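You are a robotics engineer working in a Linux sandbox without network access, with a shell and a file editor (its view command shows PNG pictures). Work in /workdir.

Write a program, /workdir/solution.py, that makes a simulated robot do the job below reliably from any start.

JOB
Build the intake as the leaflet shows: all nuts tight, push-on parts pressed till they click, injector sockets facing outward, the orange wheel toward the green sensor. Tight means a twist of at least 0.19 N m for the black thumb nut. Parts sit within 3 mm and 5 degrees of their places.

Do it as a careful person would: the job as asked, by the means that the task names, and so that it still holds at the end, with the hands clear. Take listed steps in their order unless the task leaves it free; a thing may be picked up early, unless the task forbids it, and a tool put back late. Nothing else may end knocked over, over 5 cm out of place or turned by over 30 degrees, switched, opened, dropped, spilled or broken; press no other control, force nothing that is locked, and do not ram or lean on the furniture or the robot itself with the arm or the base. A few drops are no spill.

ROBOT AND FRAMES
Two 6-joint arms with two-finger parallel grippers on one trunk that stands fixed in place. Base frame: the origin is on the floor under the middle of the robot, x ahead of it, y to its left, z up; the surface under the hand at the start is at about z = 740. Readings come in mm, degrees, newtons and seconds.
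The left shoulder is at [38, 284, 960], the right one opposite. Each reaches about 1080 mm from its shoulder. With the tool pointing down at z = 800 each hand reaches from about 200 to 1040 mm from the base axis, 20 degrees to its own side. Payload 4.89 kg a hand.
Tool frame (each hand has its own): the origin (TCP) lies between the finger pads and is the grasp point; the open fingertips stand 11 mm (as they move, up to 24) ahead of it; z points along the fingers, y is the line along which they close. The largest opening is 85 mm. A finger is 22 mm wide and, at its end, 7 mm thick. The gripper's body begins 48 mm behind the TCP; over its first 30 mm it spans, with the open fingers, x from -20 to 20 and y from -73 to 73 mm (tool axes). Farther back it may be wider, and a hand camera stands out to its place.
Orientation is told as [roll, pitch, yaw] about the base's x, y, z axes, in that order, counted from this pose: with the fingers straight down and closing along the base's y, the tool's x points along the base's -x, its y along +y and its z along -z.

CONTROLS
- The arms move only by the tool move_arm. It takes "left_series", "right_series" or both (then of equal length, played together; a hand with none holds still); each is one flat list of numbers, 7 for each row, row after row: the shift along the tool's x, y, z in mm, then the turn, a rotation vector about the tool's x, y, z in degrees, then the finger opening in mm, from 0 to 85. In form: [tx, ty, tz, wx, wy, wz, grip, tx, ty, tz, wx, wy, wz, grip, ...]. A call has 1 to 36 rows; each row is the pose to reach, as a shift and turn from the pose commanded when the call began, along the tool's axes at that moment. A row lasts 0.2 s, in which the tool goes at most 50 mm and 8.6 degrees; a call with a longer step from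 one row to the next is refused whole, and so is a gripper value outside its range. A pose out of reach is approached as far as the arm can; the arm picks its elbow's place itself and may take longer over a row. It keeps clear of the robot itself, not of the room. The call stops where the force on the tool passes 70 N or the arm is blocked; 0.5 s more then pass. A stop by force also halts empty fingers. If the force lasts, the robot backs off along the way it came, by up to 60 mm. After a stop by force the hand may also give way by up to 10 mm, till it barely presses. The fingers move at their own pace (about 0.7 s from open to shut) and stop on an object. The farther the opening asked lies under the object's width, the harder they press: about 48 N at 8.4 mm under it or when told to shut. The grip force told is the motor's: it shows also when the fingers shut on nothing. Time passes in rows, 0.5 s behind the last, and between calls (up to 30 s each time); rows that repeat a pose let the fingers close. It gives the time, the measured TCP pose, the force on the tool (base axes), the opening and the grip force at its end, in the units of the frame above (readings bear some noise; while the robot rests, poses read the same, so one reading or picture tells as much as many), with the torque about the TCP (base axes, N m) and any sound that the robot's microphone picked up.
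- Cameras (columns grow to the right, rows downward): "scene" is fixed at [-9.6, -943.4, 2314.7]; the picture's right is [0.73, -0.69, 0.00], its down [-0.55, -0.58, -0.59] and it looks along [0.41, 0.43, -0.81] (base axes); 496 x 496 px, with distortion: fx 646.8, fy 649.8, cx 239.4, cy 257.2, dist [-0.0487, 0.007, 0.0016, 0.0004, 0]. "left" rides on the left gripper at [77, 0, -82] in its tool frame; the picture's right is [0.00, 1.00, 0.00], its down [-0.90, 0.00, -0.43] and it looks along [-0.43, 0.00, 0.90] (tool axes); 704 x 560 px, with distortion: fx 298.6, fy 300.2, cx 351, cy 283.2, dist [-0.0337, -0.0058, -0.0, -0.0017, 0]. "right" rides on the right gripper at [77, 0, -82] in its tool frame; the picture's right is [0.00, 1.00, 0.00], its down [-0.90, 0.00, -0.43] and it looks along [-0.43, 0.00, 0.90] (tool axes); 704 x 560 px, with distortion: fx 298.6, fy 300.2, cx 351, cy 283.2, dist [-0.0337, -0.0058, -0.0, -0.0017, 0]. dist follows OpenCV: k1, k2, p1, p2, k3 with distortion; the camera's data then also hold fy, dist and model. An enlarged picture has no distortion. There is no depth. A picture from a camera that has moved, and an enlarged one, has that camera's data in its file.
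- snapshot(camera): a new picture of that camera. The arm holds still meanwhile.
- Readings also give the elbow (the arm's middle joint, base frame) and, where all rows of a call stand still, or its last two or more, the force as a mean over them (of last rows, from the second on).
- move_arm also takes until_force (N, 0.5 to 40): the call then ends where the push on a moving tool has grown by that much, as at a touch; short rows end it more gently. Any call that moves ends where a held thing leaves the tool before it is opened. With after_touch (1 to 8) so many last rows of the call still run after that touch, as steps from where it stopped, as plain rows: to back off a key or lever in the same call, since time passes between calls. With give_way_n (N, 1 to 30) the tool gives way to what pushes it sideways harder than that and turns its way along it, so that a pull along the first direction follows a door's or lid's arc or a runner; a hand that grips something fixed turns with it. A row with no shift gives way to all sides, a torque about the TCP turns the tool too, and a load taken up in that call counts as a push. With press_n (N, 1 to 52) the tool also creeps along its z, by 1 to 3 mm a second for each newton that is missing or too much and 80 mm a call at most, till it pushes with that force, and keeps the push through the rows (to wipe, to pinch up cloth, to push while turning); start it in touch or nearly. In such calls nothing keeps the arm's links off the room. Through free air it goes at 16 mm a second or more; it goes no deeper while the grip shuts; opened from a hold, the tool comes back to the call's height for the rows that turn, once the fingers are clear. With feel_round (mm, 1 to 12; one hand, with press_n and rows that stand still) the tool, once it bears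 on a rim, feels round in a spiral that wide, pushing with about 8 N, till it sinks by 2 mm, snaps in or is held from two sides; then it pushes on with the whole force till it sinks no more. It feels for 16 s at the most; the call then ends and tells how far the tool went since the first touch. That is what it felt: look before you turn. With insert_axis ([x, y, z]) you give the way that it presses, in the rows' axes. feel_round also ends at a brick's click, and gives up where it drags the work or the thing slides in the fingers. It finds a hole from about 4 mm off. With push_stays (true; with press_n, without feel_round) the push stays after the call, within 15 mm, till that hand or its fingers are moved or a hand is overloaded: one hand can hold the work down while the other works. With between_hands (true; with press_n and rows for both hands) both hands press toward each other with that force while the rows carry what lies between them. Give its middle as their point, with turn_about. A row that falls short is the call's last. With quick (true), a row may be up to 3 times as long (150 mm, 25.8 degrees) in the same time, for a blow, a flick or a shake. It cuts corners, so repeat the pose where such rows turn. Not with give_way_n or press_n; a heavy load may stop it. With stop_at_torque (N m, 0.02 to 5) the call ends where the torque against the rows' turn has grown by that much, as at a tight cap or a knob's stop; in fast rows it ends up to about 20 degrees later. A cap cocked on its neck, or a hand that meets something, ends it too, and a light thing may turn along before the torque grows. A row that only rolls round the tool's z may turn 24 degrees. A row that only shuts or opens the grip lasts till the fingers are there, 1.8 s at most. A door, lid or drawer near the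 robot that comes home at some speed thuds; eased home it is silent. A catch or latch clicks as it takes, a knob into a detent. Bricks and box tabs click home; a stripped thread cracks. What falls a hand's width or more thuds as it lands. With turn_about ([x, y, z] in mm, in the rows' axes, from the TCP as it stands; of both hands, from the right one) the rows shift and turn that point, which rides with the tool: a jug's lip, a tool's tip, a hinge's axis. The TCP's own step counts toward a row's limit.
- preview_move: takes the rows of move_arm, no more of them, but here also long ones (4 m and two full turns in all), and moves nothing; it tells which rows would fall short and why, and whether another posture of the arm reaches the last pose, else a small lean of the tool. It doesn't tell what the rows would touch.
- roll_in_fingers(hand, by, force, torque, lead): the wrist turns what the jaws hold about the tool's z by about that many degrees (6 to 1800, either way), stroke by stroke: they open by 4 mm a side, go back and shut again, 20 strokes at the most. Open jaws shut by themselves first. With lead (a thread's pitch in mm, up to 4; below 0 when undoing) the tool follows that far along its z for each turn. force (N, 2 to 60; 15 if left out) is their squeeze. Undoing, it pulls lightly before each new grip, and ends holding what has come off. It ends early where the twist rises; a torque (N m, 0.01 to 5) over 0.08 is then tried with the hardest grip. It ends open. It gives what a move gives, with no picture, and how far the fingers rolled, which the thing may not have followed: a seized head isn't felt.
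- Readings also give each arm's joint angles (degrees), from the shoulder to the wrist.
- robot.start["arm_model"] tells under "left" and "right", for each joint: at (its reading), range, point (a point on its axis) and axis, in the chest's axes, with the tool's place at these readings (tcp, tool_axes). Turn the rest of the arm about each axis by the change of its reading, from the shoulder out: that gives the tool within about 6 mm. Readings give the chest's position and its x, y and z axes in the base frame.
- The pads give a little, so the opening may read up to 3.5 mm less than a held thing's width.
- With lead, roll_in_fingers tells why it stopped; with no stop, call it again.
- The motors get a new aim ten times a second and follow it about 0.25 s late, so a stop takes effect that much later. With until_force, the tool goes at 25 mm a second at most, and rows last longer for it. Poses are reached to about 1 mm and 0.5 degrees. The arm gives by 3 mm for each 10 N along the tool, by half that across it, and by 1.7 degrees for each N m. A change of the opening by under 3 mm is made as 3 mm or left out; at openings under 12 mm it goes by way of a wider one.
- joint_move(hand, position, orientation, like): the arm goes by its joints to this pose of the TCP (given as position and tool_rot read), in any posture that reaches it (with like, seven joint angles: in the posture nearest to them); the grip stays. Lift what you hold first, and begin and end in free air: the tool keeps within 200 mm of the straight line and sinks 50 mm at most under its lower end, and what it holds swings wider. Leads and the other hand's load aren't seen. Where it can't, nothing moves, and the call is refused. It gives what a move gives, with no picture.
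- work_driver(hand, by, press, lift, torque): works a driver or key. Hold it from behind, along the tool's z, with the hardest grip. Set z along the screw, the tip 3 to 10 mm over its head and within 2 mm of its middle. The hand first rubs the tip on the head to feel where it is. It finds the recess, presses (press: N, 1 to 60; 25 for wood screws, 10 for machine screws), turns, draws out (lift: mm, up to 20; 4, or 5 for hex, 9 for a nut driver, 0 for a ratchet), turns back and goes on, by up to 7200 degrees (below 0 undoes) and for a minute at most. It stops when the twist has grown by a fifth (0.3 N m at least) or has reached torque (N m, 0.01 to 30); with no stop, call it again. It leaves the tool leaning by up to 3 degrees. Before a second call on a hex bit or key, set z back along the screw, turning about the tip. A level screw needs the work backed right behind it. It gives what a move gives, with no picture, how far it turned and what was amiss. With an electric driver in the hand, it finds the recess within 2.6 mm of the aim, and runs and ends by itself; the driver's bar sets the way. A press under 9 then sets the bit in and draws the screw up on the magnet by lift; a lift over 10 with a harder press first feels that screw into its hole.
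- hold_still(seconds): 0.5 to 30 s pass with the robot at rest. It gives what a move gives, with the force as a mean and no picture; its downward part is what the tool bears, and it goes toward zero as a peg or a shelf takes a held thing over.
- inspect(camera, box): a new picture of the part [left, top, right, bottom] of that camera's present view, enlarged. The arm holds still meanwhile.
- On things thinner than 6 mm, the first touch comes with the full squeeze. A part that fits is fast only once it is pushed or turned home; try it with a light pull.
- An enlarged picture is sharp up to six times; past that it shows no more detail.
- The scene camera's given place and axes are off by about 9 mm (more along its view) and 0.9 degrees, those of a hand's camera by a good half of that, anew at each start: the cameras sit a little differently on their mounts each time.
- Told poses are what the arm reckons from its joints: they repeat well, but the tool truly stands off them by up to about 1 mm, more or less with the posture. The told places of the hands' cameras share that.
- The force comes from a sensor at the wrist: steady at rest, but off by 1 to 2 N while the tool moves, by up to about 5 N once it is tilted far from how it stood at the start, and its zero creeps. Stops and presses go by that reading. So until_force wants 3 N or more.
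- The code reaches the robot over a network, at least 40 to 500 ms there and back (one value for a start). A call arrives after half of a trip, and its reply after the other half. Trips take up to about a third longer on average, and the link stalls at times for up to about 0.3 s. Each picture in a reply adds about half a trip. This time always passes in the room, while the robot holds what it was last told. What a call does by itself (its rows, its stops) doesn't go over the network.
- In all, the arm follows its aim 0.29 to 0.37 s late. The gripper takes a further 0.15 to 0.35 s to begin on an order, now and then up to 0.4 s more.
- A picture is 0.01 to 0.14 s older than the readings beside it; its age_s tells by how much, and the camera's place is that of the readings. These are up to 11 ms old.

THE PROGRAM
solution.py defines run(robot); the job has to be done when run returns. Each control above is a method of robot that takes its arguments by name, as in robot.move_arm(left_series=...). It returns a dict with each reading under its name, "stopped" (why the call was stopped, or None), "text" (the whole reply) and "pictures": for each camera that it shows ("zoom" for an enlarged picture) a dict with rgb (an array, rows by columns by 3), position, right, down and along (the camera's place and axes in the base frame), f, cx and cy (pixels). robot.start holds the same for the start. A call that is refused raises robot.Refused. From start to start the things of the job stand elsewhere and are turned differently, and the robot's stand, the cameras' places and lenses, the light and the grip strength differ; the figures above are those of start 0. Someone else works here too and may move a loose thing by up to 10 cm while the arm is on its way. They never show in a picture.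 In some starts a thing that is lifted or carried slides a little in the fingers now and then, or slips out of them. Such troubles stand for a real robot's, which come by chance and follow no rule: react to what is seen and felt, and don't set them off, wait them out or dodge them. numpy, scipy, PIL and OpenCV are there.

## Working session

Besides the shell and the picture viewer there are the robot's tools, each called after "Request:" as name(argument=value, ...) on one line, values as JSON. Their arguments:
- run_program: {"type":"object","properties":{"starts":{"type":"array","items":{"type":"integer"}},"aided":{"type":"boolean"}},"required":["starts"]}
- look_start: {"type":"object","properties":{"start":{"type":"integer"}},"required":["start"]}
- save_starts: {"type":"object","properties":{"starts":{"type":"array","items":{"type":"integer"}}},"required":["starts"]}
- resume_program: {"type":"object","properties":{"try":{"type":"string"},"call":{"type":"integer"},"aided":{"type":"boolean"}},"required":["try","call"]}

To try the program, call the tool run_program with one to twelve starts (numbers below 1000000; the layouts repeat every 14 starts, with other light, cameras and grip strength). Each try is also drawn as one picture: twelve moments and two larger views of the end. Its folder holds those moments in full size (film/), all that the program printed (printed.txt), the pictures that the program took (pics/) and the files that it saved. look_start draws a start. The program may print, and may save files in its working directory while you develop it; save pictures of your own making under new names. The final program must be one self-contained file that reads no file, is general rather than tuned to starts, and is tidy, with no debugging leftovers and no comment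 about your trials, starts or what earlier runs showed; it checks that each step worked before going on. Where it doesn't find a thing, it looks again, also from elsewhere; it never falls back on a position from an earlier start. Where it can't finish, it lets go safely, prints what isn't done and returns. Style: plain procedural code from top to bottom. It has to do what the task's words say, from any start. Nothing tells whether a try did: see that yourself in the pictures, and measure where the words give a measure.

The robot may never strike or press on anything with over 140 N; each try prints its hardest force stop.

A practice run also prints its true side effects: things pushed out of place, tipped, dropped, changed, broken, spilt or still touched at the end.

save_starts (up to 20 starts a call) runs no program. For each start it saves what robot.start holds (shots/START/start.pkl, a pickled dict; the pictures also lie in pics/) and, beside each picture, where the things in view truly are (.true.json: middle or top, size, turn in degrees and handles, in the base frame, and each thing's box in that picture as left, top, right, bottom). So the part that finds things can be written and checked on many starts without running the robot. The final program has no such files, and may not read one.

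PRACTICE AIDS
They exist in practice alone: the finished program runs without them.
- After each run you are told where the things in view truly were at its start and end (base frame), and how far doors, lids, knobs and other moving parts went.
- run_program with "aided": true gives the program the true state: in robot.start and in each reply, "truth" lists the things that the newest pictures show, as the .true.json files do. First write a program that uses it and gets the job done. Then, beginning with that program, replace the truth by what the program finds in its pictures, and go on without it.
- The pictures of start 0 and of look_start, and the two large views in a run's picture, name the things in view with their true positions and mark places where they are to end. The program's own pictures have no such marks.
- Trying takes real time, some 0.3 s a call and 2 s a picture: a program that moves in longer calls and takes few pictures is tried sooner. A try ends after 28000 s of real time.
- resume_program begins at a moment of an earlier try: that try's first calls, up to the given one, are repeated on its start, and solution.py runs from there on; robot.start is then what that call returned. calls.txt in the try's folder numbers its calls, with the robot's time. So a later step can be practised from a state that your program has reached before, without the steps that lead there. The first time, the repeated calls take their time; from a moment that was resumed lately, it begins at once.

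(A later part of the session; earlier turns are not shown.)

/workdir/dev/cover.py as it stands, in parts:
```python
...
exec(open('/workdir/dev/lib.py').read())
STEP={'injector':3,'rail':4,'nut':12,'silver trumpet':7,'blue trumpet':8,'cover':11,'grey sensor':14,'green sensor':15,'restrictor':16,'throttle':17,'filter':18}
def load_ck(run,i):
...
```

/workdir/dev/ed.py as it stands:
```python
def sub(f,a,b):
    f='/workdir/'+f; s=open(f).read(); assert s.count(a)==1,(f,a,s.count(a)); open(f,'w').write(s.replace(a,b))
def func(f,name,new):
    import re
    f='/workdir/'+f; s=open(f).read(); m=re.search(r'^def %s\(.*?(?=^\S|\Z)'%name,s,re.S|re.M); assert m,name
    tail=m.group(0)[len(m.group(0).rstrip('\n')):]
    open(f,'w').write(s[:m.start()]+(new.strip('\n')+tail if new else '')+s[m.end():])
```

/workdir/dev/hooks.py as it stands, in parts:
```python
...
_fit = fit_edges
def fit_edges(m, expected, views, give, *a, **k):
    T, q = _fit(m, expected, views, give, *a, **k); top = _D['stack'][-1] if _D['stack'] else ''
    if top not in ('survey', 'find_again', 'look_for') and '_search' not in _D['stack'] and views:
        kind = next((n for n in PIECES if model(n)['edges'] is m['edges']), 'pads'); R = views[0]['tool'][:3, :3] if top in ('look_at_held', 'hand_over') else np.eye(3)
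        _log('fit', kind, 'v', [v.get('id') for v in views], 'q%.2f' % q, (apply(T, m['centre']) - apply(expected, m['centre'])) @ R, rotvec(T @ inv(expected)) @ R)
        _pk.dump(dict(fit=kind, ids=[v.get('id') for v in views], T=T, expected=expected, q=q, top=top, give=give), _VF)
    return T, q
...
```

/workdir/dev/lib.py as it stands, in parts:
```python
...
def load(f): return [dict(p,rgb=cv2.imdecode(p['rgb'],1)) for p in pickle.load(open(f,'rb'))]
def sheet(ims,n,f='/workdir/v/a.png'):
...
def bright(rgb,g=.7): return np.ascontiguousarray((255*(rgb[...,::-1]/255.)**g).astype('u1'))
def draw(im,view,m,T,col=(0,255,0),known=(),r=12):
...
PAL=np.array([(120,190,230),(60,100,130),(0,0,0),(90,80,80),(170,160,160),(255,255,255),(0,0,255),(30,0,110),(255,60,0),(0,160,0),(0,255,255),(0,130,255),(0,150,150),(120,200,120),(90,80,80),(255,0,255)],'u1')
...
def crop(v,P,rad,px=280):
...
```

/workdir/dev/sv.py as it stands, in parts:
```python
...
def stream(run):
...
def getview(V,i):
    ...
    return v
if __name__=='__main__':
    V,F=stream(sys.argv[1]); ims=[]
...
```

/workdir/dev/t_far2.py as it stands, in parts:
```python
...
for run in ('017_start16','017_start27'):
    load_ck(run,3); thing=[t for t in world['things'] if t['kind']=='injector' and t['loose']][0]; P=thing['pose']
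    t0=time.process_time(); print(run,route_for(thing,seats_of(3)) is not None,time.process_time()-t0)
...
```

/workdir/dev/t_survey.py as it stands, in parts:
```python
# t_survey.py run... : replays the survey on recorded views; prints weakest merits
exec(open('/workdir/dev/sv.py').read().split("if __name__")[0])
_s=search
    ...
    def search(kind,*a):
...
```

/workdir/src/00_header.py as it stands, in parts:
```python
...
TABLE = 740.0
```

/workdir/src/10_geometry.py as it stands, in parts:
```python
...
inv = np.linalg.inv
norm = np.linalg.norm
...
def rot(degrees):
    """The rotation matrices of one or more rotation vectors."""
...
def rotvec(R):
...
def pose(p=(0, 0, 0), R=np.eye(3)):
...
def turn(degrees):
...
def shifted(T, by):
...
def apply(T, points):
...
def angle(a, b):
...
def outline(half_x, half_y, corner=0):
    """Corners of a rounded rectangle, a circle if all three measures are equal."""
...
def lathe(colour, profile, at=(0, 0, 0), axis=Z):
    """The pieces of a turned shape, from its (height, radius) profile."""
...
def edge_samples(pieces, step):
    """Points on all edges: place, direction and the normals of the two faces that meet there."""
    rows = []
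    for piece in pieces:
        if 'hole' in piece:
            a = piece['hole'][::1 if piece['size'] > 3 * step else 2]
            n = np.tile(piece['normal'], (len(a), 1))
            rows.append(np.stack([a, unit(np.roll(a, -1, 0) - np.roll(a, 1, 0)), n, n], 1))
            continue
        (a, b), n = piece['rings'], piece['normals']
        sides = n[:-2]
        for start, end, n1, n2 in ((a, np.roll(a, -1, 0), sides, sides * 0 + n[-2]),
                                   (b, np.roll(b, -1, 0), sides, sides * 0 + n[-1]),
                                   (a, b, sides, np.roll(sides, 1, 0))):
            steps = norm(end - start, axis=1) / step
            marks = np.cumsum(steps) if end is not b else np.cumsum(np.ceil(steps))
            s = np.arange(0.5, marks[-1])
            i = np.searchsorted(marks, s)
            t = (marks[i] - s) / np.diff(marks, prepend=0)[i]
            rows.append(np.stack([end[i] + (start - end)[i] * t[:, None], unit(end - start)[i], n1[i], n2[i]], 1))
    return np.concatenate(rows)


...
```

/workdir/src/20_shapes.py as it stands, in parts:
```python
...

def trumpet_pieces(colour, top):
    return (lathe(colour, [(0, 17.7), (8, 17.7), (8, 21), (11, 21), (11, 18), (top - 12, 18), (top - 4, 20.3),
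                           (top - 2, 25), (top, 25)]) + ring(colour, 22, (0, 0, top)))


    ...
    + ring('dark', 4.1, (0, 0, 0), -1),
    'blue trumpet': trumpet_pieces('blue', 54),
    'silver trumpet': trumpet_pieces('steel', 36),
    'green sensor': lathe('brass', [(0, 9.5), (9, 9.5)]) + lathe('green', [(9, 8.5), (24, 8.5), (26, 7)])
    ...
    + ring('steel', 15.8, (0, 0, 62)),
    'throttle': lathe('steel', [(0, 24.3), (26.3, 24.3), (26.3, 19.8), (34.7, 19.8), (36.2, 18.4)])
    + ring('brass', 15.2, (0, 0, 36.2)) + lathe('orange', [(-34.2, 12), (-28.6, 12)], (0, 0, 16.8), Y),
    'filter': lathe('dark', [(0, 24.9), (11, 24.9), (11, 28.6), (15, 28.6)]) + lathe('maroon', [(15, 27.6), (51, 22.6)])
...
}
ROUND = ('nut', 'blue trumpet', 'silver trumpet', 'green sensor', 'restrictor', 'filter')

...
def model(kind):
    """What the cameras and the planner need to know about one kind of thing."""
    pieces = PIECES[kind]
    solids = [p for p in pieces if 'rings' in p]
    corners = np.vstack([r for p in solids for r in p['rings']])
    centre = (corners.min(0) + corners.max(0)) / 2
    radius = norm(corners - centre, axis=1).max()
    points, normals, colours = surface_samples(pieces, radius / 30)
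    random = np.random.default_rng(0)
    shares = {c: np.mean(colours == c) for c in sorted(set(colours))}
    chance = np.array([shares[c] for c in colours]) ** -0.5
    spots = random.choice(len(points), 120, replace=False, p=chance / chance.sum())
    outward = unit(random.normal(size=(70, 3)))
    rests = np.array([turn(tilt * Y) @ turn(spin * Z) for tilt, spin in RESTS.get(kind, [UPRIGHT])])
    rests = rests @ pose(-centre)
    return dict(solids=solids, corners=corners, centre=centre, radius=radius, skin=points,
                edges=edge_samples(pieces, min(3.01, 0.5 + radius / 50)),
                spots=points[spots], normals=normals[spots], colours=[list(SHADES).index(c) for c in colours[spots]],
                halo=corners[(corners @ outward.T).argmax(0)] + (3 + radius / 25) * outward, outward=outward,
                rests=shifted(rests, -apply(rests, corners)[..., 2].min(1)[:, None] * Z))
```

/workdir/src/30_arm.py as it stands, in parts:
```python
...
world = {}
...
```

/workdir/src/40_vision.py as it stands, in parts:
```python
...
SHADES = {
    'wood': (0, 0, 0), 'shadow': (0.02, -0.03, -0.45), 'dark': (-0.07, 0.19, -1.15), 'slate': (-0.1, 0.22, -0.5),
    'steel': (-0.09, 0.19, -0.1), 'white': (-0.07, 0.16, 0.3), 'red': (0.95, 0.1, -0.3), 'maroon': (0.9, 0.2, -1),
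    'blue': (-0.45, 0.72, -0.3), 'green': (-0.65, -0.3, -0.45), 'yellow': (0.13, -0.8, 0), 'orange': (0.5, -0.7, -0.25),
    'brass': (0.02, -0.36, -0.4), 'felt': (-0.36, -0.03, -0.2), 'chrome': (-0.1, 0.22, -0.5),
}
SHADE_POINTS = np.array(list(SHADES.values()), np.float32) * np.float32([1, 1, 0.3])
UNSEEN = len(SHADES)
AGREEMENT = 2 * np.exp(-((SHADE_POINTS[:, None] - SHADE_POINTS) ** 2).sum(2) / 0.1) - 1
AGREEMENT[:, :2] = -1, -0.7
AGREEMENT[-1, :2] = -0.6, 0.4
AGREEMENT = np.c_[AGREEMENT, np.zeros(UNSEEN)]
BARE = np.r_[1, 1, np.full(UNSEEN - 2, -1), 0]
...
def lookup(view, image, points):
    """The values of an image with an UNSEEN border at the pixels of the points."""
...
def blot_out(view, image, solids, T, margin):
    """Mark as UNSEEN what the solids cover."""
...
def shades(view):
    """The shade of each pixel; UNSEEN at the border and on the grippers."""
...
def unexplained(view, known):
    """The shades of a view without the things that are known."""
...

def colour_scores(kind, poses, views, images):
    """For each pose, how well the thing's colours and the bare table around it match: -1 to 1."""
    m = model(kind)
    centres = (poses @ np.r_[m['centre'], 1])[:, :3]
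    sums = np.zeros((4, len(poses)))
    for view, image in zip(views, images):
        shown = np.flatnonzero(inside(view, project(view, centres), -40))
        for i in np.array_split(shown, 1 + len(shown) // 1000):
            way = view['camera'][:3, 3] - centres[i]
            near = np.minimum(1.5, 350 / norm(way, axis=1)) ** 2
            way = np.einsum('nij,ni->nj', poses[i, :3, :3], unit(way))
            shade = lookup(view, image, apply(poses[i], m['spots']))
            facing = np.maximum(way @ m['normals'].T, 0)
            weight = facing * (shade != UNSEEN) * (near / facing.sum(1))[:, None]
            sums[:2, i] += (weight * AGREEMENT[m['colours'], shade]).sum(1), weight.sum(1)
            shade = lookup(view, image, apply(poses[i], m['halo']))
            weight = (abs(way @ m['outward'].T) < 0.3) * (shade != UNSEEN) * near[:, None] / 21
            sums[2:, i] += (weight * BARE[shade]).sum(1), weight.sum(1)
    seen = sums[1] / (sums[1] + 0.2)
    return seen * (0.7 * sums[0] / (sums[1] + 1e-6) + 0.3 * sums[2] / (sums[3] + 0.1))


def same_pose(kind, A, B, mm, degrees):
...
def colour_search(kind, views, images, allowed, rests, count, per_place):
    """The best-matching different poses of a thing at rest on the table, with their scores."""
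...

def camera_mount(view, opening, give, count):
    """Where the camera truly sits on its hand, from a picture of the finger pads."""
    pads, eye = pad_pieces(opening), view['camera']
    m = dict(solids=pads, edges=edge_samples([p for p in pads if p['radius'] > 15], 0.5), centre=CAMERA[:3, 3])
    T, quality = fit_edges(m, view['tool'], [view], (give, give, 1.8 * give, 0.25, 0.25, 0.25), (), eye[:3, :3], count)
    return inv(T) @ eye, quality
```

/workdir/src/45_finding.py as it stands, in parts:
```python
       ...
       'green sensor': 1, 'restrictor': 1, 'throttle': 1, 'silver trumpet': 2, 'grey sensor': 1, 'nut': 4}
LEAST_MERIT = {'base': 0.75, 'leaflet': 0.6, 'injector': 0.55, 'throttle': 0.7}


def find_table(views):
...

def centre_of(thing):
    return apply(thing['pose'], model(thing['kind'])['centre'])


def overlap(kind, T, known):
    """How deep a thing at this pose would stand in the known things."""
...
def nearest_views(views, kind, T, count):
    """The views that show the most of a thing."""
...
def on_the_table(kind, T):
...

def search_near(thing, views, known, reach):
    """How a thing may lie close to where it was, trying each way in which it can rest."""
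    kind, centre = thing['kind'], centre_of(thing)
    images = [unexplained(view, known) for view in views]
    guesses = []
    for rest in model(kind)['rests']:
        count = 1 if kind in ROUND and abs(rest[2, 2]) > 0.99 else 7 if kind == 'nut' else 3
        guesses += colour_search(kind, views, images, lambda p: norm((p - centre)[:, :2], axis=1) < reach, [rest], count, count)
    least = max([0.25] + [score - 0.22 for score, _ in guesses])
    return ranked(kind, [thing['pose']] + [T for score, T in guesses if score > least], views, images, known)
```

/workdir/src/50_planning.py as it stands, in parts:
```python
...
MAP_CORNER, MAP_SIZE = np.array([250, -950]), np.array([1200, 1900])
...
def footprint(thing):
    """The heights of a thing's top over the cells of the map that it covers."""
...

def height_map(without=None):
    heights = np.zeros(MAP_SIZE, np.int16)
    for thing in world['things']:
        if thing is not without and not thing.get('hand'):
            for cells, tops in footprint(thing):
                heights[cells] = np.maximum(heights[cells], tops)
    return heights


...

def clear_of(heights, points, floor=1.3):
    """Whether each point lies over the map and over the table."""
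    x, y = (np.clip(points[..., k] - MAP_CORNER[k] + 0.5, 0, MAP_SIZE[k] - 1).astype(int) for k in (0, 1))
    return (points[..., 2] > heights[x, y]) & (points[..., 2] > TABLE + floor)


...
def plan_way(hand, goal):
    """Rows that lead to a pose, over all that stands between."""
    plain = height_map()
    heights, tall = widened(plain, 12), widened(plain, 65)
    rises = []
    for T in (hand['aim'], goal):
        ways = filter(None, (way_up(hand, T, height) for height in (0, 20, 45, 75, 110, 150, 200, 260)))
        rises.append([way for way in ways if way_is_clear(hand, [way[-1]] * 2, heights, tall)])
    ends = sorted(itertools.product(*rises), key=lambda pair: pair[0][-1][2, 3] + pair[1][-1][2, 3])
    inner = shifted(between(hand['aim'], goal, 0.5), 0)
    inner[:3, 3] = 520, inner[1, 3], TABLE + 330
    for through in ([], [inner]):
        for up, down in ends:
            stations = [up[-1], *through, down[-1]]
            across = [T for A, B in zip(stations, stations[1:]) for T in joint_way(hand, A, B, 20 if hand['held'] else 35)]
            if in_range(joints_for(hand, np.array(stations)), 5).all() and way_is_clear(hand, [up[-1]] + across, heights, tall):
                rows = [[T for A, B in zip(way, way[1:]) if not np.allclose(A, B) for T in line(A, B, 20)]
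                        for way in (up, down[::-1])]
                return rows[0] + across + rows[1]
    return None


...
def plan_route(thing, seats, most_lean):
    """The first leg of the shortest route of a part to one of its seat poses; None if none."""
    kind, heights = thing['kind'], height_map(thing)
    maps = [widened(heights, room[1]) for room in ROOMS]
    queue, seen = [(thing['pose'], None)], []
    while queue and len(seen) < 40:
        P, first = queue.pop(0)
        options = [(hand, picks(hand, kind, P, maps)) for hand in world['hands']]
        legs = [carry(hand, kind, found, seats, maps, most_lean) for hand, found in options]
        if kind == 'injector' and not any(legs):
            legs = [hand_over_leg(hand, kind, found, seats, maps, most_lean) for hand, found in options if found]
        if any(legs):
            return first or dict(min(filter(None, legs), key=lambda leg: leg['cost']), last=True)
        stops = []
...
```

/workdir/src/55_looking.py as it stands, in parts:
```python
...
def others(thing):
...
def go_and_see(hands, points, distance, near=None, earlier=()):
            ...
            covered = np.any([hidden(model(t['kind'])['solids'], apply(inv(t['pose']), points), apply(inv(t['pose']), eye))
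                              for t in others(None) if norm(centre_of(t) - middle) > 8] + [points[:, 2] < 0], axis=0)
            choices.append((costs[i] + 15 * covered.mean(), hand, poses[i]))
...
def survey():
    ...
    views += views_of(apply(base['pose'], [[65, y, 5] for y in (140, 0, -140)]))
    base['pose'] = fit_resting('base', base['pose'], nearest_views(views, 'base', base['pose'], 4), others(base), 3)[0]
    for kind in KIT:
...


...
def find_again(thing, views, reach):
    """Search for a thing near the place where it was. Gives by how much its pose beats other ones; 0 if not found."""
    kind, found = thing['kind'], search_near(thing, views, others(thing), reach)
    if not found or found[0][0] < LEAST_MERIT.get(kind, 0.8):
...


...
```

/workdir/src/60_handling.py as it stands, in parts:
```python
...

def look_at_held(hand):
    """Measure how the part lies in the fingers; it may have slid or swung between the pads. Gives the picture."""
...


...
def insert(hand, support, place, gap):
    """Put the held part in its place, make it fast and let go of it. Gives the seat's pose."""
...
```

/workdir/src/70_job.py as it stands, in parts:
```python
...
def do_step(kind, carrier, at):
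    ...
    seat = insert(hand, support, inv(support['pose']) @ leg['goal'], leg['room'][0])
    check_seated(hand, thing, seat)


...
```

```bash
cd /workdir && cat > dev/t_spin.py <<'E'
exec(open('/workdir/dev/sv.py').read().split("if __name__")[0])
def fit_spin(kind,T,view,known):
    m=model(kind); mark=dict(m,edges=edge_samples(m['solids'][-1:],0.5),centre=m['solids'][-1]['centre']*Z)
    return fit_edges(mark,T,[view],(0.15,0.15,0.15,0.05,0.05,8),known,T[:3,:3],200,0.4)
for run in sorted(glob.glob('/workdir/runs/017*')):
    V,F=stream(run.split('/')[-1]); out=[]
    for k,f in enumerate(F):
        if f['fit'] in('injector','throttle') and f['top'] in('check_seated','look_at_held'):
            v=getview(V,f['ids'][0]); kind=f['fit']
            if f['top']=='look_at_held':
                if f['give'][2]>1 or 'line_up' not in v['stack']: continue
                g=F[k+1]; f=g if g['q']>f['q']+.1 else f
            known=[t for t in v['things'] if not t.get('hand') and norm(t['pose'][:3,3]-f['T'][:3,3])>12]
            T,q=fit_spin(kind,f['T'],v,known)
            out.append('%s%s%d %.1f>%.1f(%.2f,%.2f)'%(kind[0],'C' if f['top']=='check_seated' else '',v['id'],rotvec(inv(f['expected'])@f['T'])[2],rotvec(inv(f['expected'])@T)[2],f['q'],q))
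    print(run[-7:],' '.join(out),flush=True)
E
python dev/t_spin.py
```

```text
start15 i55 4.5>4.9(0.86,0.80) i58 0.1>0.1(0.87,0.82) iC70 -0.5>-0.2(0.90,0.79) i95 -0.8>-0.6(0.83,0.86) iC111 0.1>0.3(0.90,0.79) i146 0.5>0.6(0.82,0.84) iC161 0.0>0.0(0.89,0.83) i185 0.1>0.3(0.82,0.81) iC196 0.5>0.7(0.88,0.77) t942 -0.3>-1.3(0.84,0.60) tC961 0.2>-0.0(0.83,0.63)
start16 i78 5.4>5.4(0.81,0.80) i81 0.4>0.2(0.81,0.78) iC93 -0.0>0.1(0.86,0.76) i118 0.4>0.4(0.82,0.86) iC134 0.7>0.7(0.87,0.81) i159 0.2>0.1(0.81,0.83) iC176 -0.4>-0.4(0.87,0.79) t1082 0.1>0.2(0.81,0.61) tC1094 -0.0>-0.2(0.80,0.59)
start21 i96 5.2>5.5(0.83,0.78) i99 -0.0>-0.1(0.84,0.81) iC115 -0.4>-0.3(0.86,0.75) i140 0.1>0.1(0.84,0.87) iC156 -0.5>-0.4(0.87,0.80) i179 5.7>5.9(0.84,0.83) i182 0.1>0.2(0.85,0.81) iC193 -0.7>-0.7(0.84,0.77) i235 0.1>-0.0(0.84,0.84) iC247 -0.6>-0.6(0.85,0.79) t664 6.2>5.0(0.80,0.65) t667 -0.1>-1.3(0.80,0.67) tC684 13.0>-1.8(0.75,0.65)
start22 i57 5.7>5.9(0.88,0.84) i60 0.2>0.3(0.89,0.83) iC72 -0.1>0.4(0.90,0.79) i96 -0.1>-0.2(0.85,0.83) iC112 0.0>0.0(0.91,0.81) i136 5.1>5.2(0.88,0.81) i139 0.1>0.3(0.88,0.82) iC155 0.2>0.4(0.90,0.75) i178 -0.2>-0.1(0.85,0.85) iC191 0.0>0.2(0.91,0.81) t618 -0.3>-0.3(0.84,0.61) tC637 0.5>0.3(0.84,0.63)
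start24 i57 6.3>6.2(0.79,0.79) i60 0.2>0.1(0.82,0.77) iC74 -0.6>-0.6(0.89,0.78) i98 0.5>0.5(0.82,0.86) iC115 0.0>0.0(0.89,0.83) i140 6.4>6.3(0.80,0.81) i143 0.2>-0.0(0.80,0.81) iC156 -0.3>-0.1(0.89,0.78) i180 0.0>0.0(0.83,0.85) iC191 0.3>0.3(0.89,0.82) t679 -2.3>-1.8(0.77,0.58) tC693 0.7>0.6(0.81,0.59)
start25 i110 5.5>5.4(0.84,0.81) i113 0.2>0.0(0.85,0.80) iC126 -0.2>-0.2(0.90,0.82) i161 -0.7>-0.6(0.83,0.84) iC173 0.4>0.4(0.88,0.82) i214 5.8>5.6(0.83,0.78) i217 0.1>-0.1(0.84,0.79) iC231 -0.1>-0.3(0.88,0.83) i257 -0.4>-0.4(0.81,0.82) iC268 0.4>0.4(0.91,0.83) t741 -0.4>-0.1(0.85,0.79) tC759 -1.2>-1.4(0.84,0.59)
start26 i57 4.8>5.0(0.81,0.83) i60 0.2>0.2(0.84,0.84) iC73 -0.1>0.1(0.89,0.77) i97 -0.7>-0.6(0.82,0.82) iC110 0.1>0.0(0.87,0.79) i133 5.3>5.3(0.84,0.85) i136 0.1>0.1(0.83,0.83) iC147 -0.1>0.1(0.89,0.78) i171 0.2>0.4(0.83,0.82) iC182 -0.2>-0.3(0.89,0.78) t557 -2.2>-2.0(0.81,0.63) tC569 1.4>0.9(0.82,0.61)
start27 i57 4.8>5.1(0.85,0.78) i60 -0.2>-0.0(0.86,0.78) iC73 0.5>0.6(0.91,0.79) i97 -0.8>-0.5(0.80,0.79) iC111 0.7>0.6(0.90,0.78) i135 4.8>5.1(0.83,0.78) i138 0.2>0.4(0.84,0.79) iC152 -0.2>-0.0(0.89,0.77) t649 1.8>1.9(0.83,0.60) tC663 -0.1>-0.4(0.83,0.60)
start28 i55 4.9>5.0(0.86,0.83) i58 -0.1>-0.0(0.88,0.86) iC70 0.4>0.9(0.91,0.78) i94 -0.8>-0.7(0.81,0.80) iC108 0.5>0.9(0.88,0.78) i132 0.5>0.4(0.86,0.85) iC146 -0.2>-0.1(0.90,0.80) i171 -0.3>-0.2(0.85,0.86) iC188 0.4>0.4(0.89,0.79) t595 -1.8>-1.5(0.82,0.62) tC613 1.1>0.7(0.83,0.60)
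start37 i58 4.3>4.5(0.82,0.82) i61 0.1>0.1(0.82,0.83) iC72 -0.2>-0.0(0.90,0.80) i105 -5.4>-5.4(0.78,0.82) i108 -0.3>-0.2(0.79,0.83) iC124 -0.3>-0.1(0.87,0.69) i149 3.8>4.0(0.83,0.79) i152 0.1>0.1(0.82,0.79) iC165 0.5>0.9(0.88,0.76) i191 1.5>1.6(0.80,0.80) iC207 0.5>0.5(0.90,0.83) t644 -0.8>-2.1(0.80,0.62) tC659 0.5>-1.1(0.80,0.57)
```

```bash
cd /workdir && python - <<'E'
import glob,re,collections
M=collections.defaultdict(list); Q=collections.defaultdict(list); C=collections.defaultdict(list)
for f in sorted(glob.glob('runs/017*/log.txt')):
    L=open(f).read().split('\n'); step=None
    for i,l in enumerate(L):
        m=re.search(r'=== STEP (\d+) (.*) cpu',l)
        if m: step=(f[9:16],m.group(2))
        if 'find_again' in l and l.rstrip().endswith(' 18'):
            m=re.search(r'search (\w+ ?\w*) \[.*?\] \d+ (\S+)@',L[i+1])
            if m: M[m.group(1).strip()].append(float(m.group(2)))
            for l2 in L[i+2:i+5]:
                m2=re.search(r'fit (\w+ ?\w*) v .* q(\S+)',l2)
                if m2: Q[m2.group(1)].append(float(m2.group(2))); break
        if 'PRESS' in l: C[step[1]].append(('S' if 'snap' in l else '-')+('t' if len(l)-len(l[12:].lstrip())>15 else ''))
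for k in M: print(k,sorted(M[k])[:9],'med',sorted(M[k])[len(M[k])//2],'| q',sorted(Q[k])[:8])
for k in C: print(k,' '.join(C[k]))
E
grep -h "fit .* v .*" runs/017*/log.txt | awk '{print $3,$4}' | sort | uniq -c | sort -rn | head -3; grep -h -A1 "check_seated" runs/017*/log.txt | grep fit | sed 's/.*fit //; s/ v \[[0-9]*\]//' | sort -k1,1 | awk '{k=$1; if($2!~/^q/)k=k$2; s[k]=s[k] " " gensub(/.*q([0-9.]+) \[([^]]*)\].*/,"\\1",1)} END{for(k in s)print k,s[k]}' 2>/dev/null | cut -c1-250
```

```text
injector [1.34, 1.38, 1.39, 1.42, 1.42, 1.44, 1.44, 1.44, 1.45] med 1.5 | q [0.78, 0.8, 0.81, 0.81, 0.81, 0.81, 0.81, 0.82]
rail [0.79, 1.1, 1.17, 1.17, 1.17, 1.17, 1.18, 1.18, 1.34] med 1.41 | q [0.34, 0.37, 0.37, 0.37, 0.37, 0.38, 0.55, 0.57]
nut [-0.01, -0.0, 1.28, 1.35, 1.36, 1.43, 1.45, 1.46, 1.48] med 1.57 | q [0.61, 0.63, 0.63, 0.64, 0.65, 0.66, 0.66, 0.66]
silver trumpet [1.09, 1.33, 1.33, 1.34, 1.39, 1.41, 1.41, 1.41, 1.43] med 1.44 | q [0.65, 0.76, 0.78, 0.78, 0.8, 0.8, 0.8, 0.81]
blue trumpet [1.4, 1.42, 1.49, 1.5, 1.51, 1.52, 1.52, 1.53, 1.55] med 1.56 | q [0.72, 0.73, 0.77, 0.78, 0.79, 0.79, 0.79, 0.79]
cover [1.17, 1.21, 1.21, 1.21, 1.22, 1.26, 1.26, 1.27, 1.28] med 1.26 | q [0.55, 0.55, 0.56, 0.57, 0.57, 0.59, 0.61, 0.61]
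grey sensor [-0.28, 1.38, 1.41, 1.42, 1.44, 1.46, 1.48, 1.48, 1.51] med 1.56 | q [0.65, 0.68, 0.69, 0.7, 0.71, 0.71, 0.72, 0.73]
green sensor [1.15, 1.29, 1.32, 1.45, 1.45, 1.46, 1.53, 1.54, 1.54] med 1.66 | q [0.76, 0.79, 0.8, 0.8, 0.81, 0.82, 0.83, 0.83]
restrictor [1.05, 1.14, 1.18, 1.21, 1.28, 1.31, 1.34, 1.36, 1.43] med 1.46 | q [0.63, 0.66, 0.67, 0.67, 0.71, 0.72, 0.72, 0.73]
throttle [-0.88, -0.74, -0.19, 0.45, 0.86, 0.87, 0.89, 0.9, 0.98] med 1.16 | q [0.45, 0.5, 0.53, 0.6, 0.66, 0.69, 0.7, 0.7]
filter [1.33, 1.36, 1.4, 1.4, 1.46, 1.46, 1.48, 1.49, 1.55] med 1.46 | q [0.69, 0.69, 0.7, 0.74, 0.75, 0.77, 0.78, 0.79]
injector S S S S S S S S S S S S S S S S S S S S S S S S S S S S S S S S S S S S S S
rail - - - - - - - - -
silver trumpet - - - - - - - - - - - - - - - - - - - - - - -
blue trumpet - - - - - - - - - - - - - - - - - - - -
cover - - - - - - - - - - - - - - -
grey sensor S S S S S S S S S S
green sensor S S S S S S S S S S
restrictor S S S S S S S S S S
throttle S S S S S S S S S S
filter S S S S S S S S S
    407 fit injector
    368 fit nut
    212 fit base
nut  0.74 0.75 0.75 0.75 0.75 0.76 0.76 0.76 0.77 0.77 0.78 0.78 0.79 0.79 0.80 0.80 0.80 0.81 0.82 0.82 0.82 0.82 0.82 0.82 0.82 0.82 0.83 0.83 0.83 0.84 0.84 0.84 0.84 0.85 0.85 0.88 0.88 0.90
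greysensor  0.86 0.89 0.93 0.94 0.94 0.94 0.95 0.95 0.95 0.96
silvertrumpet  0.80 0.84 0.85 0.86 0.89 0.90 0.90 0.91 0.91 0.91 0.92 0.92 0.92 0.93 0.93 0.94 0.94 0.94 0.94 0.95
rail  0.66 0.72 0.72 0.73 0.73 0.74 0.74 0.76 0.77
throttle  0.75 0.80 0.80 0.81 0.82 0.83 0.83 0.83 0.84 0.84
restrictor  0.77 0.78 0.79 0.80 0.80 0.80 0.81 0.85 0.85 0.85
injector  0.84 0.85 0.86 0.86 0.87 0.87 0.87 0.87 0.87 0.88 0.88 0.88 0.88 0.88 0.89 0.89 0.89 0.89 0.89 0.89 0.89 0.89 0.89 0.89 0.90 0.90 0.90 0.90 0.90 0.90 0.90 0.90 0.90 0.91 0.91 0.91 0.91 0.91
filter  0.73 0.79 0.81 0.82 0.83 0.85 0.86 0.86 0.86
cover  0.53 0.53 0.53 0.53 0.56 0.56 0.58 0.58 0.59 0.61
bluetrumpet  0.78 0.79 0.80 0.81 0.83 0.83 0.83 0.84 0.85 0.85 0.85 0.86 0.86 0.87 0.87 0.88 0.89 0.89 0.90 0.90
greensensor  0.93 0.93 0.95 0.96 0.96 0.96 0.96 0.96 0.96 0.97
```

```bash
cd /workdir && cat > dev/t_col.py <<'E'
exec(open('/workdir/dev/sv.py').read().split("if __name__")[0])
ims=[]; kinds=sys.argv[1].split(',')
for run in sys.argv[2:]:
    V,F=stream(run); th=pickle.load(open('/workdir/runs/%s/ck0.pkl'%run,'rb'))['things']
    vs=[getview(V,i) for i in sorted(V) if V[i]['stack']==['survey']]
    for kind in kinds:
        t=next((t for t in th if t['kind']==kind),None)
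        if not t: continue
        for v in nearest_views(vs,kind,t['pose'],2):
            w=crop(v,centre_of(t),55,150); ims.append(np.vstack([bright(w['rgb'],.8),PAL[w['shades']]]))
sheet(ims,8)
E
python dev/t_col.py "throttle,silver trumpet" 017_start15 017_start21 017_start22 017_start24 017_start25 017_start37
```

```text
(no output)
```

View /workdir/v/a.png

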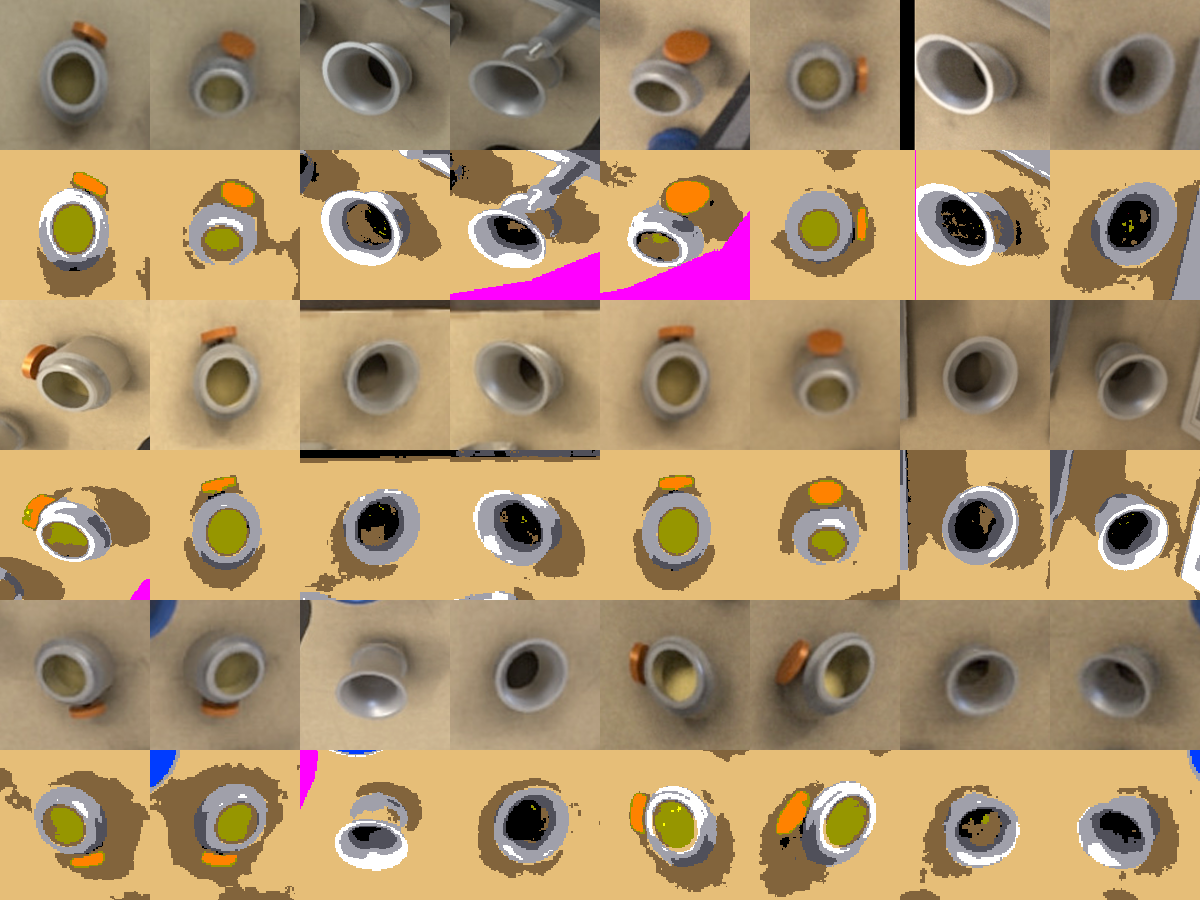

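```bash
cd /workdir && cat > dev/t_leaf.py <<'E'
exec(open('/workdir/dev/sv.py').read().split("if __name__")[0])
ims=[]
for run in sys.argv[1:]:
    V,F=stream(run); th=pickle.load(open('/workdir/runs/%s/ck0.pkl'%run,'rb'))['things']
    vs=[getview(V,i) for i in sorted(V) if V[i]['stack']==['survey']]
    t=next(t for t in th if t['kind']=='leaflet')
    for v in [vs[1],vs[5],vs[9]]:
        im=bright(v['rgb'],.8); draw(im,v,model('leaflet'),t['pose'],r=24); ims.append(cv2.resize(im,None,fx=.6,fy=.6,interpolation=cv2.INTER_AREA))
sheet(ims,3)
E
python dev/t_leaf.py 017_start22 017_start25 017_start28
```

```text
(no output)
```

View /workdir/v/a.png

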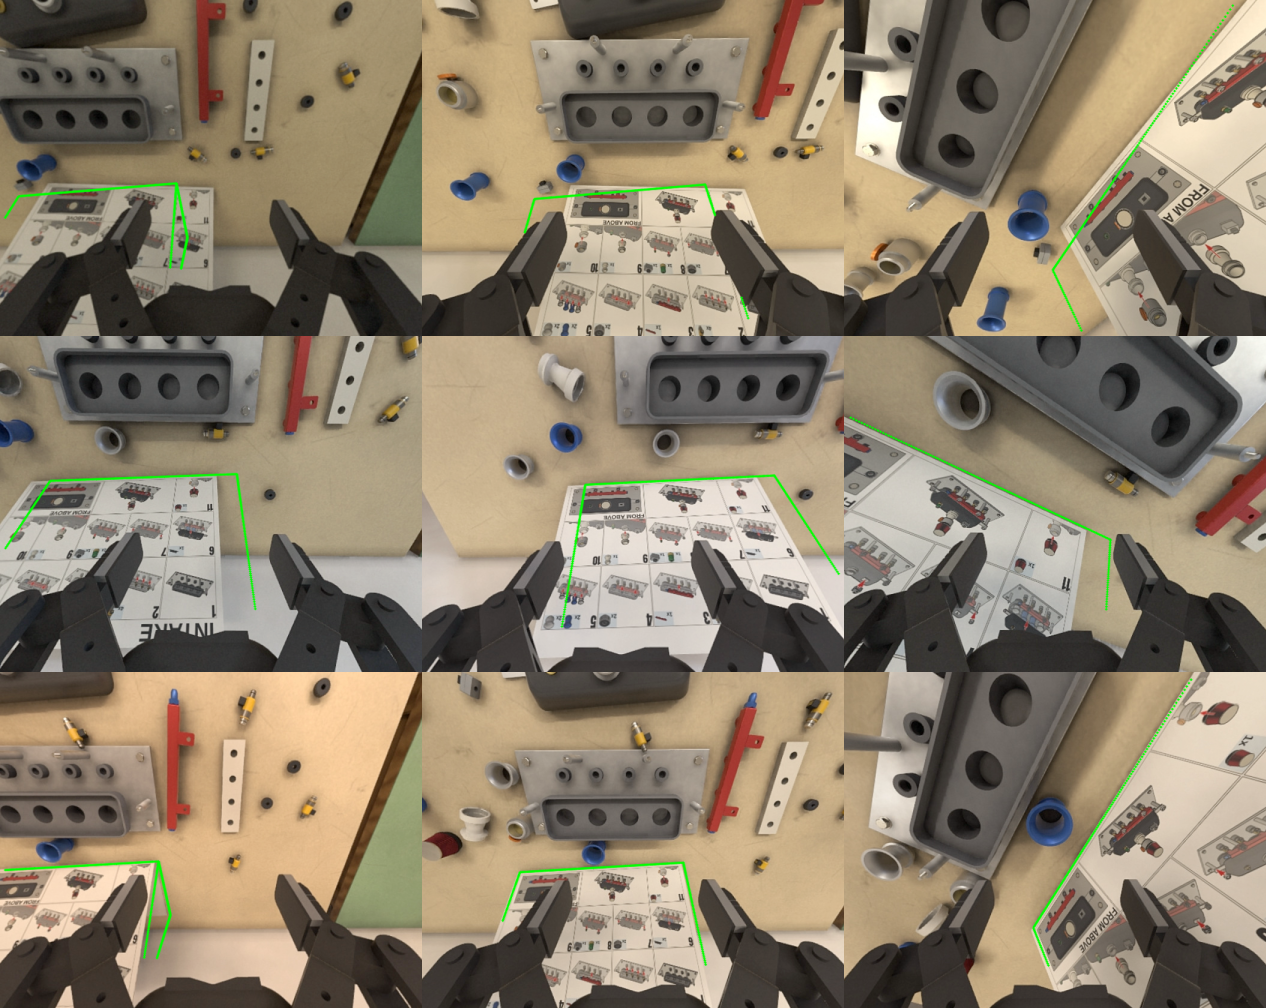

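```bash
cd /workdir && cp -r src /workdir/data/src_017
python - <<'E'
import sys; sys.path.insert(0,'dev')
from ed import *
# ---- geometry / shapes
func('src/10_geometry.py','ring','''
def disc(colour, radius, at, facing=1):
    """A patch of colour on a face that looks up (1) or down (-1)."""
    return [dict(colour=colour, at=np.array(at, float), size=radius, normal=Z * facing)]


def ring(colour, radius, at, facing=1):
    """A disc with a sharp rim, such as a hole."""
    return [dict(disc(colour, radius, at, facing)[0], hole=np.c_[outline(radius, radius, radius), np.zeros(36)] + at)]
''')
sub('src/10_geometry.py','''            continue
        (a, b), n = piece['rings']''','''        if 'rings' not in piece:
            continue
        (a, b), n = piece['rings']''')
sub('src/10_geometry.py','''        if 'hole' in piece:
            offset = points''','''        if 'rings' not in piece:
            offset = points''')
func('src/20_shapes.py','trumpet_pieces','''
def trumpet_pieces(wall, mouth, core, top):
    return (lathe(wall, [(0, 17.7), (8, 17.7), (8, 21), (11, 21), (11, 18), (top - 12, 18), (top - 4, 20.3)])
            + lathe(mouth, [(top - 4, 20.3), (top - 2, 25), (top, 25)]) + ring(mouth, 22, (0, 0, top))
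            + disc(core, 13, (0, 0, top)) + disc(core, 14, (0, 0, 0), -1))
''')
sub('src/20_shapes.py',"trumpet_pieces('blue', 54)","trumpet_pieces('blue', 'blue', 'blue', 54)")
sub('src/20_shapes.py',"trumpet_pieces('steel', 36)","trumpet_pieces('mirror', 'steel', 'chrome', 36)")
sub('src/20_shapes.py','''lathe('steel', [(0, 24.3), (26.3, 24.3), (26.3, 19.8), (34.7, 19.8), (36.2, 18.4)])
    + ring('brass', 15.2, (0, 0, 36.2)) + lathe(''','''lathe('mirror', [(0, 24.3), (26.3, 24.3)]) + lathe('steel', [(26.3, 19.8), (34.7, 19.8), (36.2, 18.4)])
    + disc('steel', 25, (0, 0, 26.3)) + ring('brass', 15.2, (0, 0, 36.2)) + lathe(''')
sub('src/20_shapes.py',"skin=points,\n","skin=points, skin_normals=normals,\n")
sub('src/20_shapes.py',"ROUND = (","# These have to point the right way; their last piece, the socket or the wheel, shows it.\nMARKED = ('injector', 'throttle')\nROUND = (")
sub('src/40_vision.py',"'chrome': (-0.1, 0.22, -0.5),\n","'chrome': (-0.1, 0.22, -0.5),\n    'mirror': (-0.09, 0.19, -0.1),\n")
sub('src/40_vision.py',"AGREEMENT[-1, :2] = -0.6, 0.4\n","AGREEMENT[-2:, :2] = (-0.6, 0.4), (0, 0.3)\n")
E
cat > dev/t_cs.py <<'E'
# colour scores at true poses in survey views
exec(open('/workdir/dev/sv.py').read().split("if __name__")[0])
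import collections; R=collections.defaultdict(list)
for run in sorted(glob.glob('/workdir/runs/017*')):
    V,F=stream(run.split('/')[-1]); th=pickle.load(open(run+'/ck0.pkl','rb'))['things']
    vs=[getview(V,i) for i in sorted(V) if V[i]['stack']==['survey']]
    for t in th:
        if t['kind'] in sys.argv[1:]:
            ims=[unexplained(v,[k for k in th if k is not t]) for v in vs]; R[t['kind']].append(colour_scores(t['kind'],t['pose'][None],vs,ims)[0])
for k in R: print(k,np.sort(R[k]))
E
python dev/t_cs.py throttle "silver trumpet" "blue trumpet" restrictor filter
```

```text
blue trumpet [0.6  0.62 0.64 0.64 0.66 0.68 0.68 0.68 0.71 0.72 0.72 0.73 0.76 0.76 0.77 0.77 0.78 0.8  0.81 0.83]
filter [0.4  0.54 0.55 0.55 0.58 0.61 0.62 0.63 0.64 0.74]
restrictor [0.61 0.7  0.73 0.73 0.75 0.75 0.76 0.77 0.79 0.81]
throttle [0.47 0.49 0.5  0.52 0.56 0.57 0.57 0.58 0.6  0.61]
silver trumpet [0.6  0.64 0.64 0.65 0.66 0.67 0.68 0.69 0.69 0.69 0.69 0.69 0.7  0.7  0.7  0.7  0.71 0.72 0.74]
```

```bash
cd /workdir && python - <<'E'
import sys; sys.path.insert(0,'dev')
from ed import *
V='src/40_vision.py'
sub(V,'''def colour_scores(''','''def off_colour(view, known):
    """The shades of a view without the pixels that have the colour of a known thing at its place."""
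    image, seen = shades(view).copy(), shades(view)
    for colour, agreement in zip(SHADES, AGREEMENT):
        covered = np.zeros_like(image)
        for thing in known:
            blot_out(view, covered, [p for p in model(thing['kind'])['solids'] if p['colour'] == colour], thing['pose'], 1)
        image[(covered == UNSEEN) & (agreement[seen] > 0.3)] = UNSEEN
    return image


def colour_scores(''')
sub(V,'''def camera_mount(''','''def fit_spin(m, T, view, known):
    """Turn a part about its axis till its socket or wheel lies on the edges in the view, and fit it anew."""
    mark = dict(m, edges=edge_samples(m['solids'][-1:], 0.5), centre=m['solids'][-1]['centre'] * Z)
    T = fit_edges(mark, T, [view], (0.15, 0.15, 0.15, 0.05, 0.05, 8), known, T[:3, :3], 200, 0.4)[0]
    return fit_edges(m, T, [view], (0.2, 0.2, 0.2, 0.1, 0.1, 1.5), known, T[:3, :3])


def fit_likely(kind, expected, view, narrow, wide, known=(), axes=np.eye(3), **changes):
    """Fit a part that is likely close to the expected pose; a pose farther off has to match clearly better."""
    m, spin = dict(model(kind), **changes), 7 if kind in MARKED else 0.4
    close, far = (fit_edges(m, expected, [view], (*give, spin), known, axes, count)
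                  for give, count in ((narrow, 1500), (wide, 12000)))
    T, quality = far if far[1] > close[1] + 0.1 else close
    return fit_spin(m, T, view, known) if kind in MARKED else (T, quality)


def camera_mount(''')

F='src/45_finding.py'
sub(F,"'throttle': 0.7}\n","'throttle': 0.7}\nGOOD_FIT = 0.5\n")
func(F,'fit_resting','''
def at_rest(kind, T):
    """Whether a pose is one in which a thing can rest on the bare table."""
    m = model(kind)
    ups = m['rests'][:, 2, :3]
    off = abs(angle(ups, Z) - angle(T[2, :3], Z)) if kind in ROUND else angle(ups * [1, 1, 1], T[2, :3])
    return off.min() < 12 and abs(apply(T, m['corners'])[:, 2].min() - TABLE) < 1


def fit_resting(kind, T, views, known, shift):
    """Fit a thing that rests on the table and lies within about twice `shift` of a pose."""
    m, tilt = model(kind), 0.05 if abs(T[2, 2]) > 0.999 else 3 if kind == 'injector' else 0.7
    for size in (shift, max(1, shift / 4)):
        give = size, size, 0.1, tilt, tilt, min(8, 100 * size / m['radius'])
        T, quality = fit_edges(m, on_the_table(kind, T), views, give, known, count=600, tolerance=max(0.5, size / 4))
    return on_the_table(kind, T), quality


def fit_perched(kind, T, views, known, shift):
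    """Fit a thing that may be tilted any way, at any height."""
    m = model(kind)
    for size in (shift, max(0.7, shift / 3)):
        give = [size] * 3 + [min(8, 100 * size / m['radius'])] * 3
        T, quality = fit_edges(m, T, views, give, known, count=3000, tolerance=max(0.5, size / 3))
    return T, quality


def fit_leaflet(T, views):
    """Shift and turn the leaflet till the rim of its front divides the paper from the wood."""
    slope = np.linspace(0, 1, 12)[:, None] * [152, 0, 263]
    rim = np.vstack([np.linspace(-213, 213, 24)[:, None] * Y, slope + 213 * Y, slope - 213 * Y])
    outward = np.repeat([-X, Y, -Y], [24, 12, 12], axis=0)
    for size in (90, 40, 15, 5):
        moves = np.random.default_rng(0).uniform(-size, size, (600, 3))
        poses = T @ pose(moves * [0.4, 1, 0], rot(moves[:, 2:] / 7 * Z))
        T = poses[np.argmax(sum(np.sign(gap) * BARE[lookup(view, shades(view), apply(poses, rim + gap * size * outward))].sum(1)
                                for view in views for gap in (-0.5, -0.15, 0.15, 0.5)))]
    return T
''')
sub(F,"angle(ups * [1, 1, 1], T[2, :3])","angle(ups, T[2, :3])")
func(F,'ranked','''
def ranked(kind, guesses, views, images, known, fit=fit_resting):
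    """Fit guessed poses by their edges. Gives (merit, share of edges matched, pose) for each, the likeliest first."""
    found = []
    for T in guesses:
        best = nearest_views(views, kind, T, 3)
        if best:
            T, quality = fit(kind, T, best, known, 2 + model(kind)['radius'] / 35)
            score = colour_scores(kind, T[None], views, images)[0]
            found.append((score + quality - np.clip(overlap(kind, T, known) - 3, 0, 10) / 10, quality, T))
    return best_first(found)


def best_first(found):
    return sorted(found, key=lambda item: -item[0])
''')
func(F,'search_near','''
def search_near(thing, views, known, reach):
    """How a thing may lie on the table close to where it was, trying each way in which it can rest."""
    kind, centre = thing['kind'], centre_of(thing)
    images = [unexplained(view, known) for view in views]
    guesses = []
    for rest in model(kind)['rests']:
        count = 1 if kind in ROUND and abs(rest[2, 2]) > 0.99 else 7 if kind == 'nut' else 3
        guesses += colour_search(kind, views, images, lambda p: norm((p - centre)[:, :2], axis=1) < reach, [rest], count, count)
    least = max([0.25] + [score - 0.22 for score, _ in guesses])
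    guesses = [thing['pose']] * int(at_rest(kind, thing['pose'])) + [T for score, T in guesses if score > least]
    return ranked(kind, guesses, views, images, known)


def settled(kind, places, turns, heights):
    """The poses in which a thing, so turned and with its centre over these places, touches what lies below."""
    m = model(kind)
    poses = pose(places * [1, 1, 0], turns) @ pose(-m['centre'])
    points = apply(poses, np.vstack([m['spots'], m['tips']]))
    return shifted(poses, (np.maximum(height_at(heights, points), TABLE) - points[..., 2]).max(1)[:, None] * Z)


def search_perched(thing, views, known, reach):
    """How a thing may lie close to where it was if it is tilted any way, or lies on other things."""
    kind, m, random = thing['kind'], model(thing['kind']), np.random.default_rng()
    heights, images = height_map(known), [off_colour(view, known) for view in views]
    count = int(np.clip(400 * (reach / m['radius']) ** 2, 6000, 30000))
    places = centre_of(thing) + random.uniform(-reach, reach, (count, 3))
    turns = Rotation.random(count).as_matrix()
    turns[::2] = rot(random.uniform(0, 360, (count, 1))[::2] * Z) @ random.choice(m['rests'], count)[::2, :3, :3]
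    for spread in (1, 0.6, 0.35, 0.2, 0.1):
        poses = np.concatenate([settled(kind, places[i], turns[i], heights) for i in np.array_split(range(len(places)), 10)])
        scores = colour_scores(kind, poses, views, images)
        kept = []
        while len(kept) < (100 if spread > 0.1 else 12) and scores.max() > -1:
            kept.append(poses[scores.argmax()])
            rivals = same_pose(kind, np.array(kept), kept[-1], m['radius'], 181).sum() >= (20 if spread > 0.1 else 6)
            scores[same_pose(kind, poses, kept[-1], *((m['radius'], 181) if rivals else (m['radius'] / 3, 30)))] = -1
        moves = random.normal(0, spread, (2, 30, len(kept), 3)) * (np.arange(30) > 0)[:, None, None]
        places = (apply(np.array(kept), m['centre'][None])[:, 0] + moves[0] * m['radius'] / 4).reshape(-1, 3)
        turns = rot(25 * moves[1].reshape(-1, 3)) @ np.tile(np.array(kept)[:, :3, :3], (30, 1, 1))
    return ranked(kind, [thing['pose']] + kept, views, images, known, fit_perched)
''')
S='src/20_shapes.py'
sub(S,'''    rests = np.array([turn(tilt''','''    tips = corners[(corners @ outward.T).argmax(0)]
    rests = np.array([turn(tilt''')
sub(S,"halo=corners[(corners @ outward.T).argmax(0)] + (3","tips=tips, halo=tips + (3")

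P='src/50_planning.py'
func(P,'height_map','''
def height_map(things):
    heights = np.zeros(MAP_SIZE, np.int16)
    for thing in things:
        for cells, tops in footprint(thing):
            heights[cells] = np.maximum(heights[cells], tops)
    return heights
''')
func(P,'clear_of','''
def height_at(heights, points):
    return heights[tuple(np.clip(points[..., k] - MAP_CORNER[k] + 0.5, 0, MAP_SIZE[k] - 1).astype(int) for k in (0, 1))]


def clear_of(heights, points, floor=1.3):
    """Whether each point lies over the map and over the table."""
    return (points[..., 2] > height_at(heights, points)) & (points[..., 2] > TABLE + floor)
''')
import re
for f in ('50_planning','55_looking','60_handling'):
    s=open('src/%s.py'%f).read(); s=s.replace('height_map()','height_map(others())').replace('height_map(thing)','height_map(others(thing))').replace('others(None)','others()'); open('src/%s.py'%f,'w').write(s)
func('src/55_looking.py','others','')
sub(F,'def centre_of(','''def others(thing=None):
    """The things that are not in a hand, but for one."""
    return [t for t in world['things'] if t is not thing and not t.get('hand')]


def centre_of(''')
E
sed -n 1,200p src/55_looking.py | grep -n -B3 -A3 "^def go_and_see"
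```

```text
44-        move_straight(hand, shifted(hand['aim'], 40 * X))
45-
46-
47:def go_and_see(hands, points, distance, near=None, earlier=()):
48-    """Bring a camera to where it has the points in plain sight, and give its hand.
49-
50-    If it can, it stays `near` a tool pose, or looks from another side than the `earlier` views did.
```

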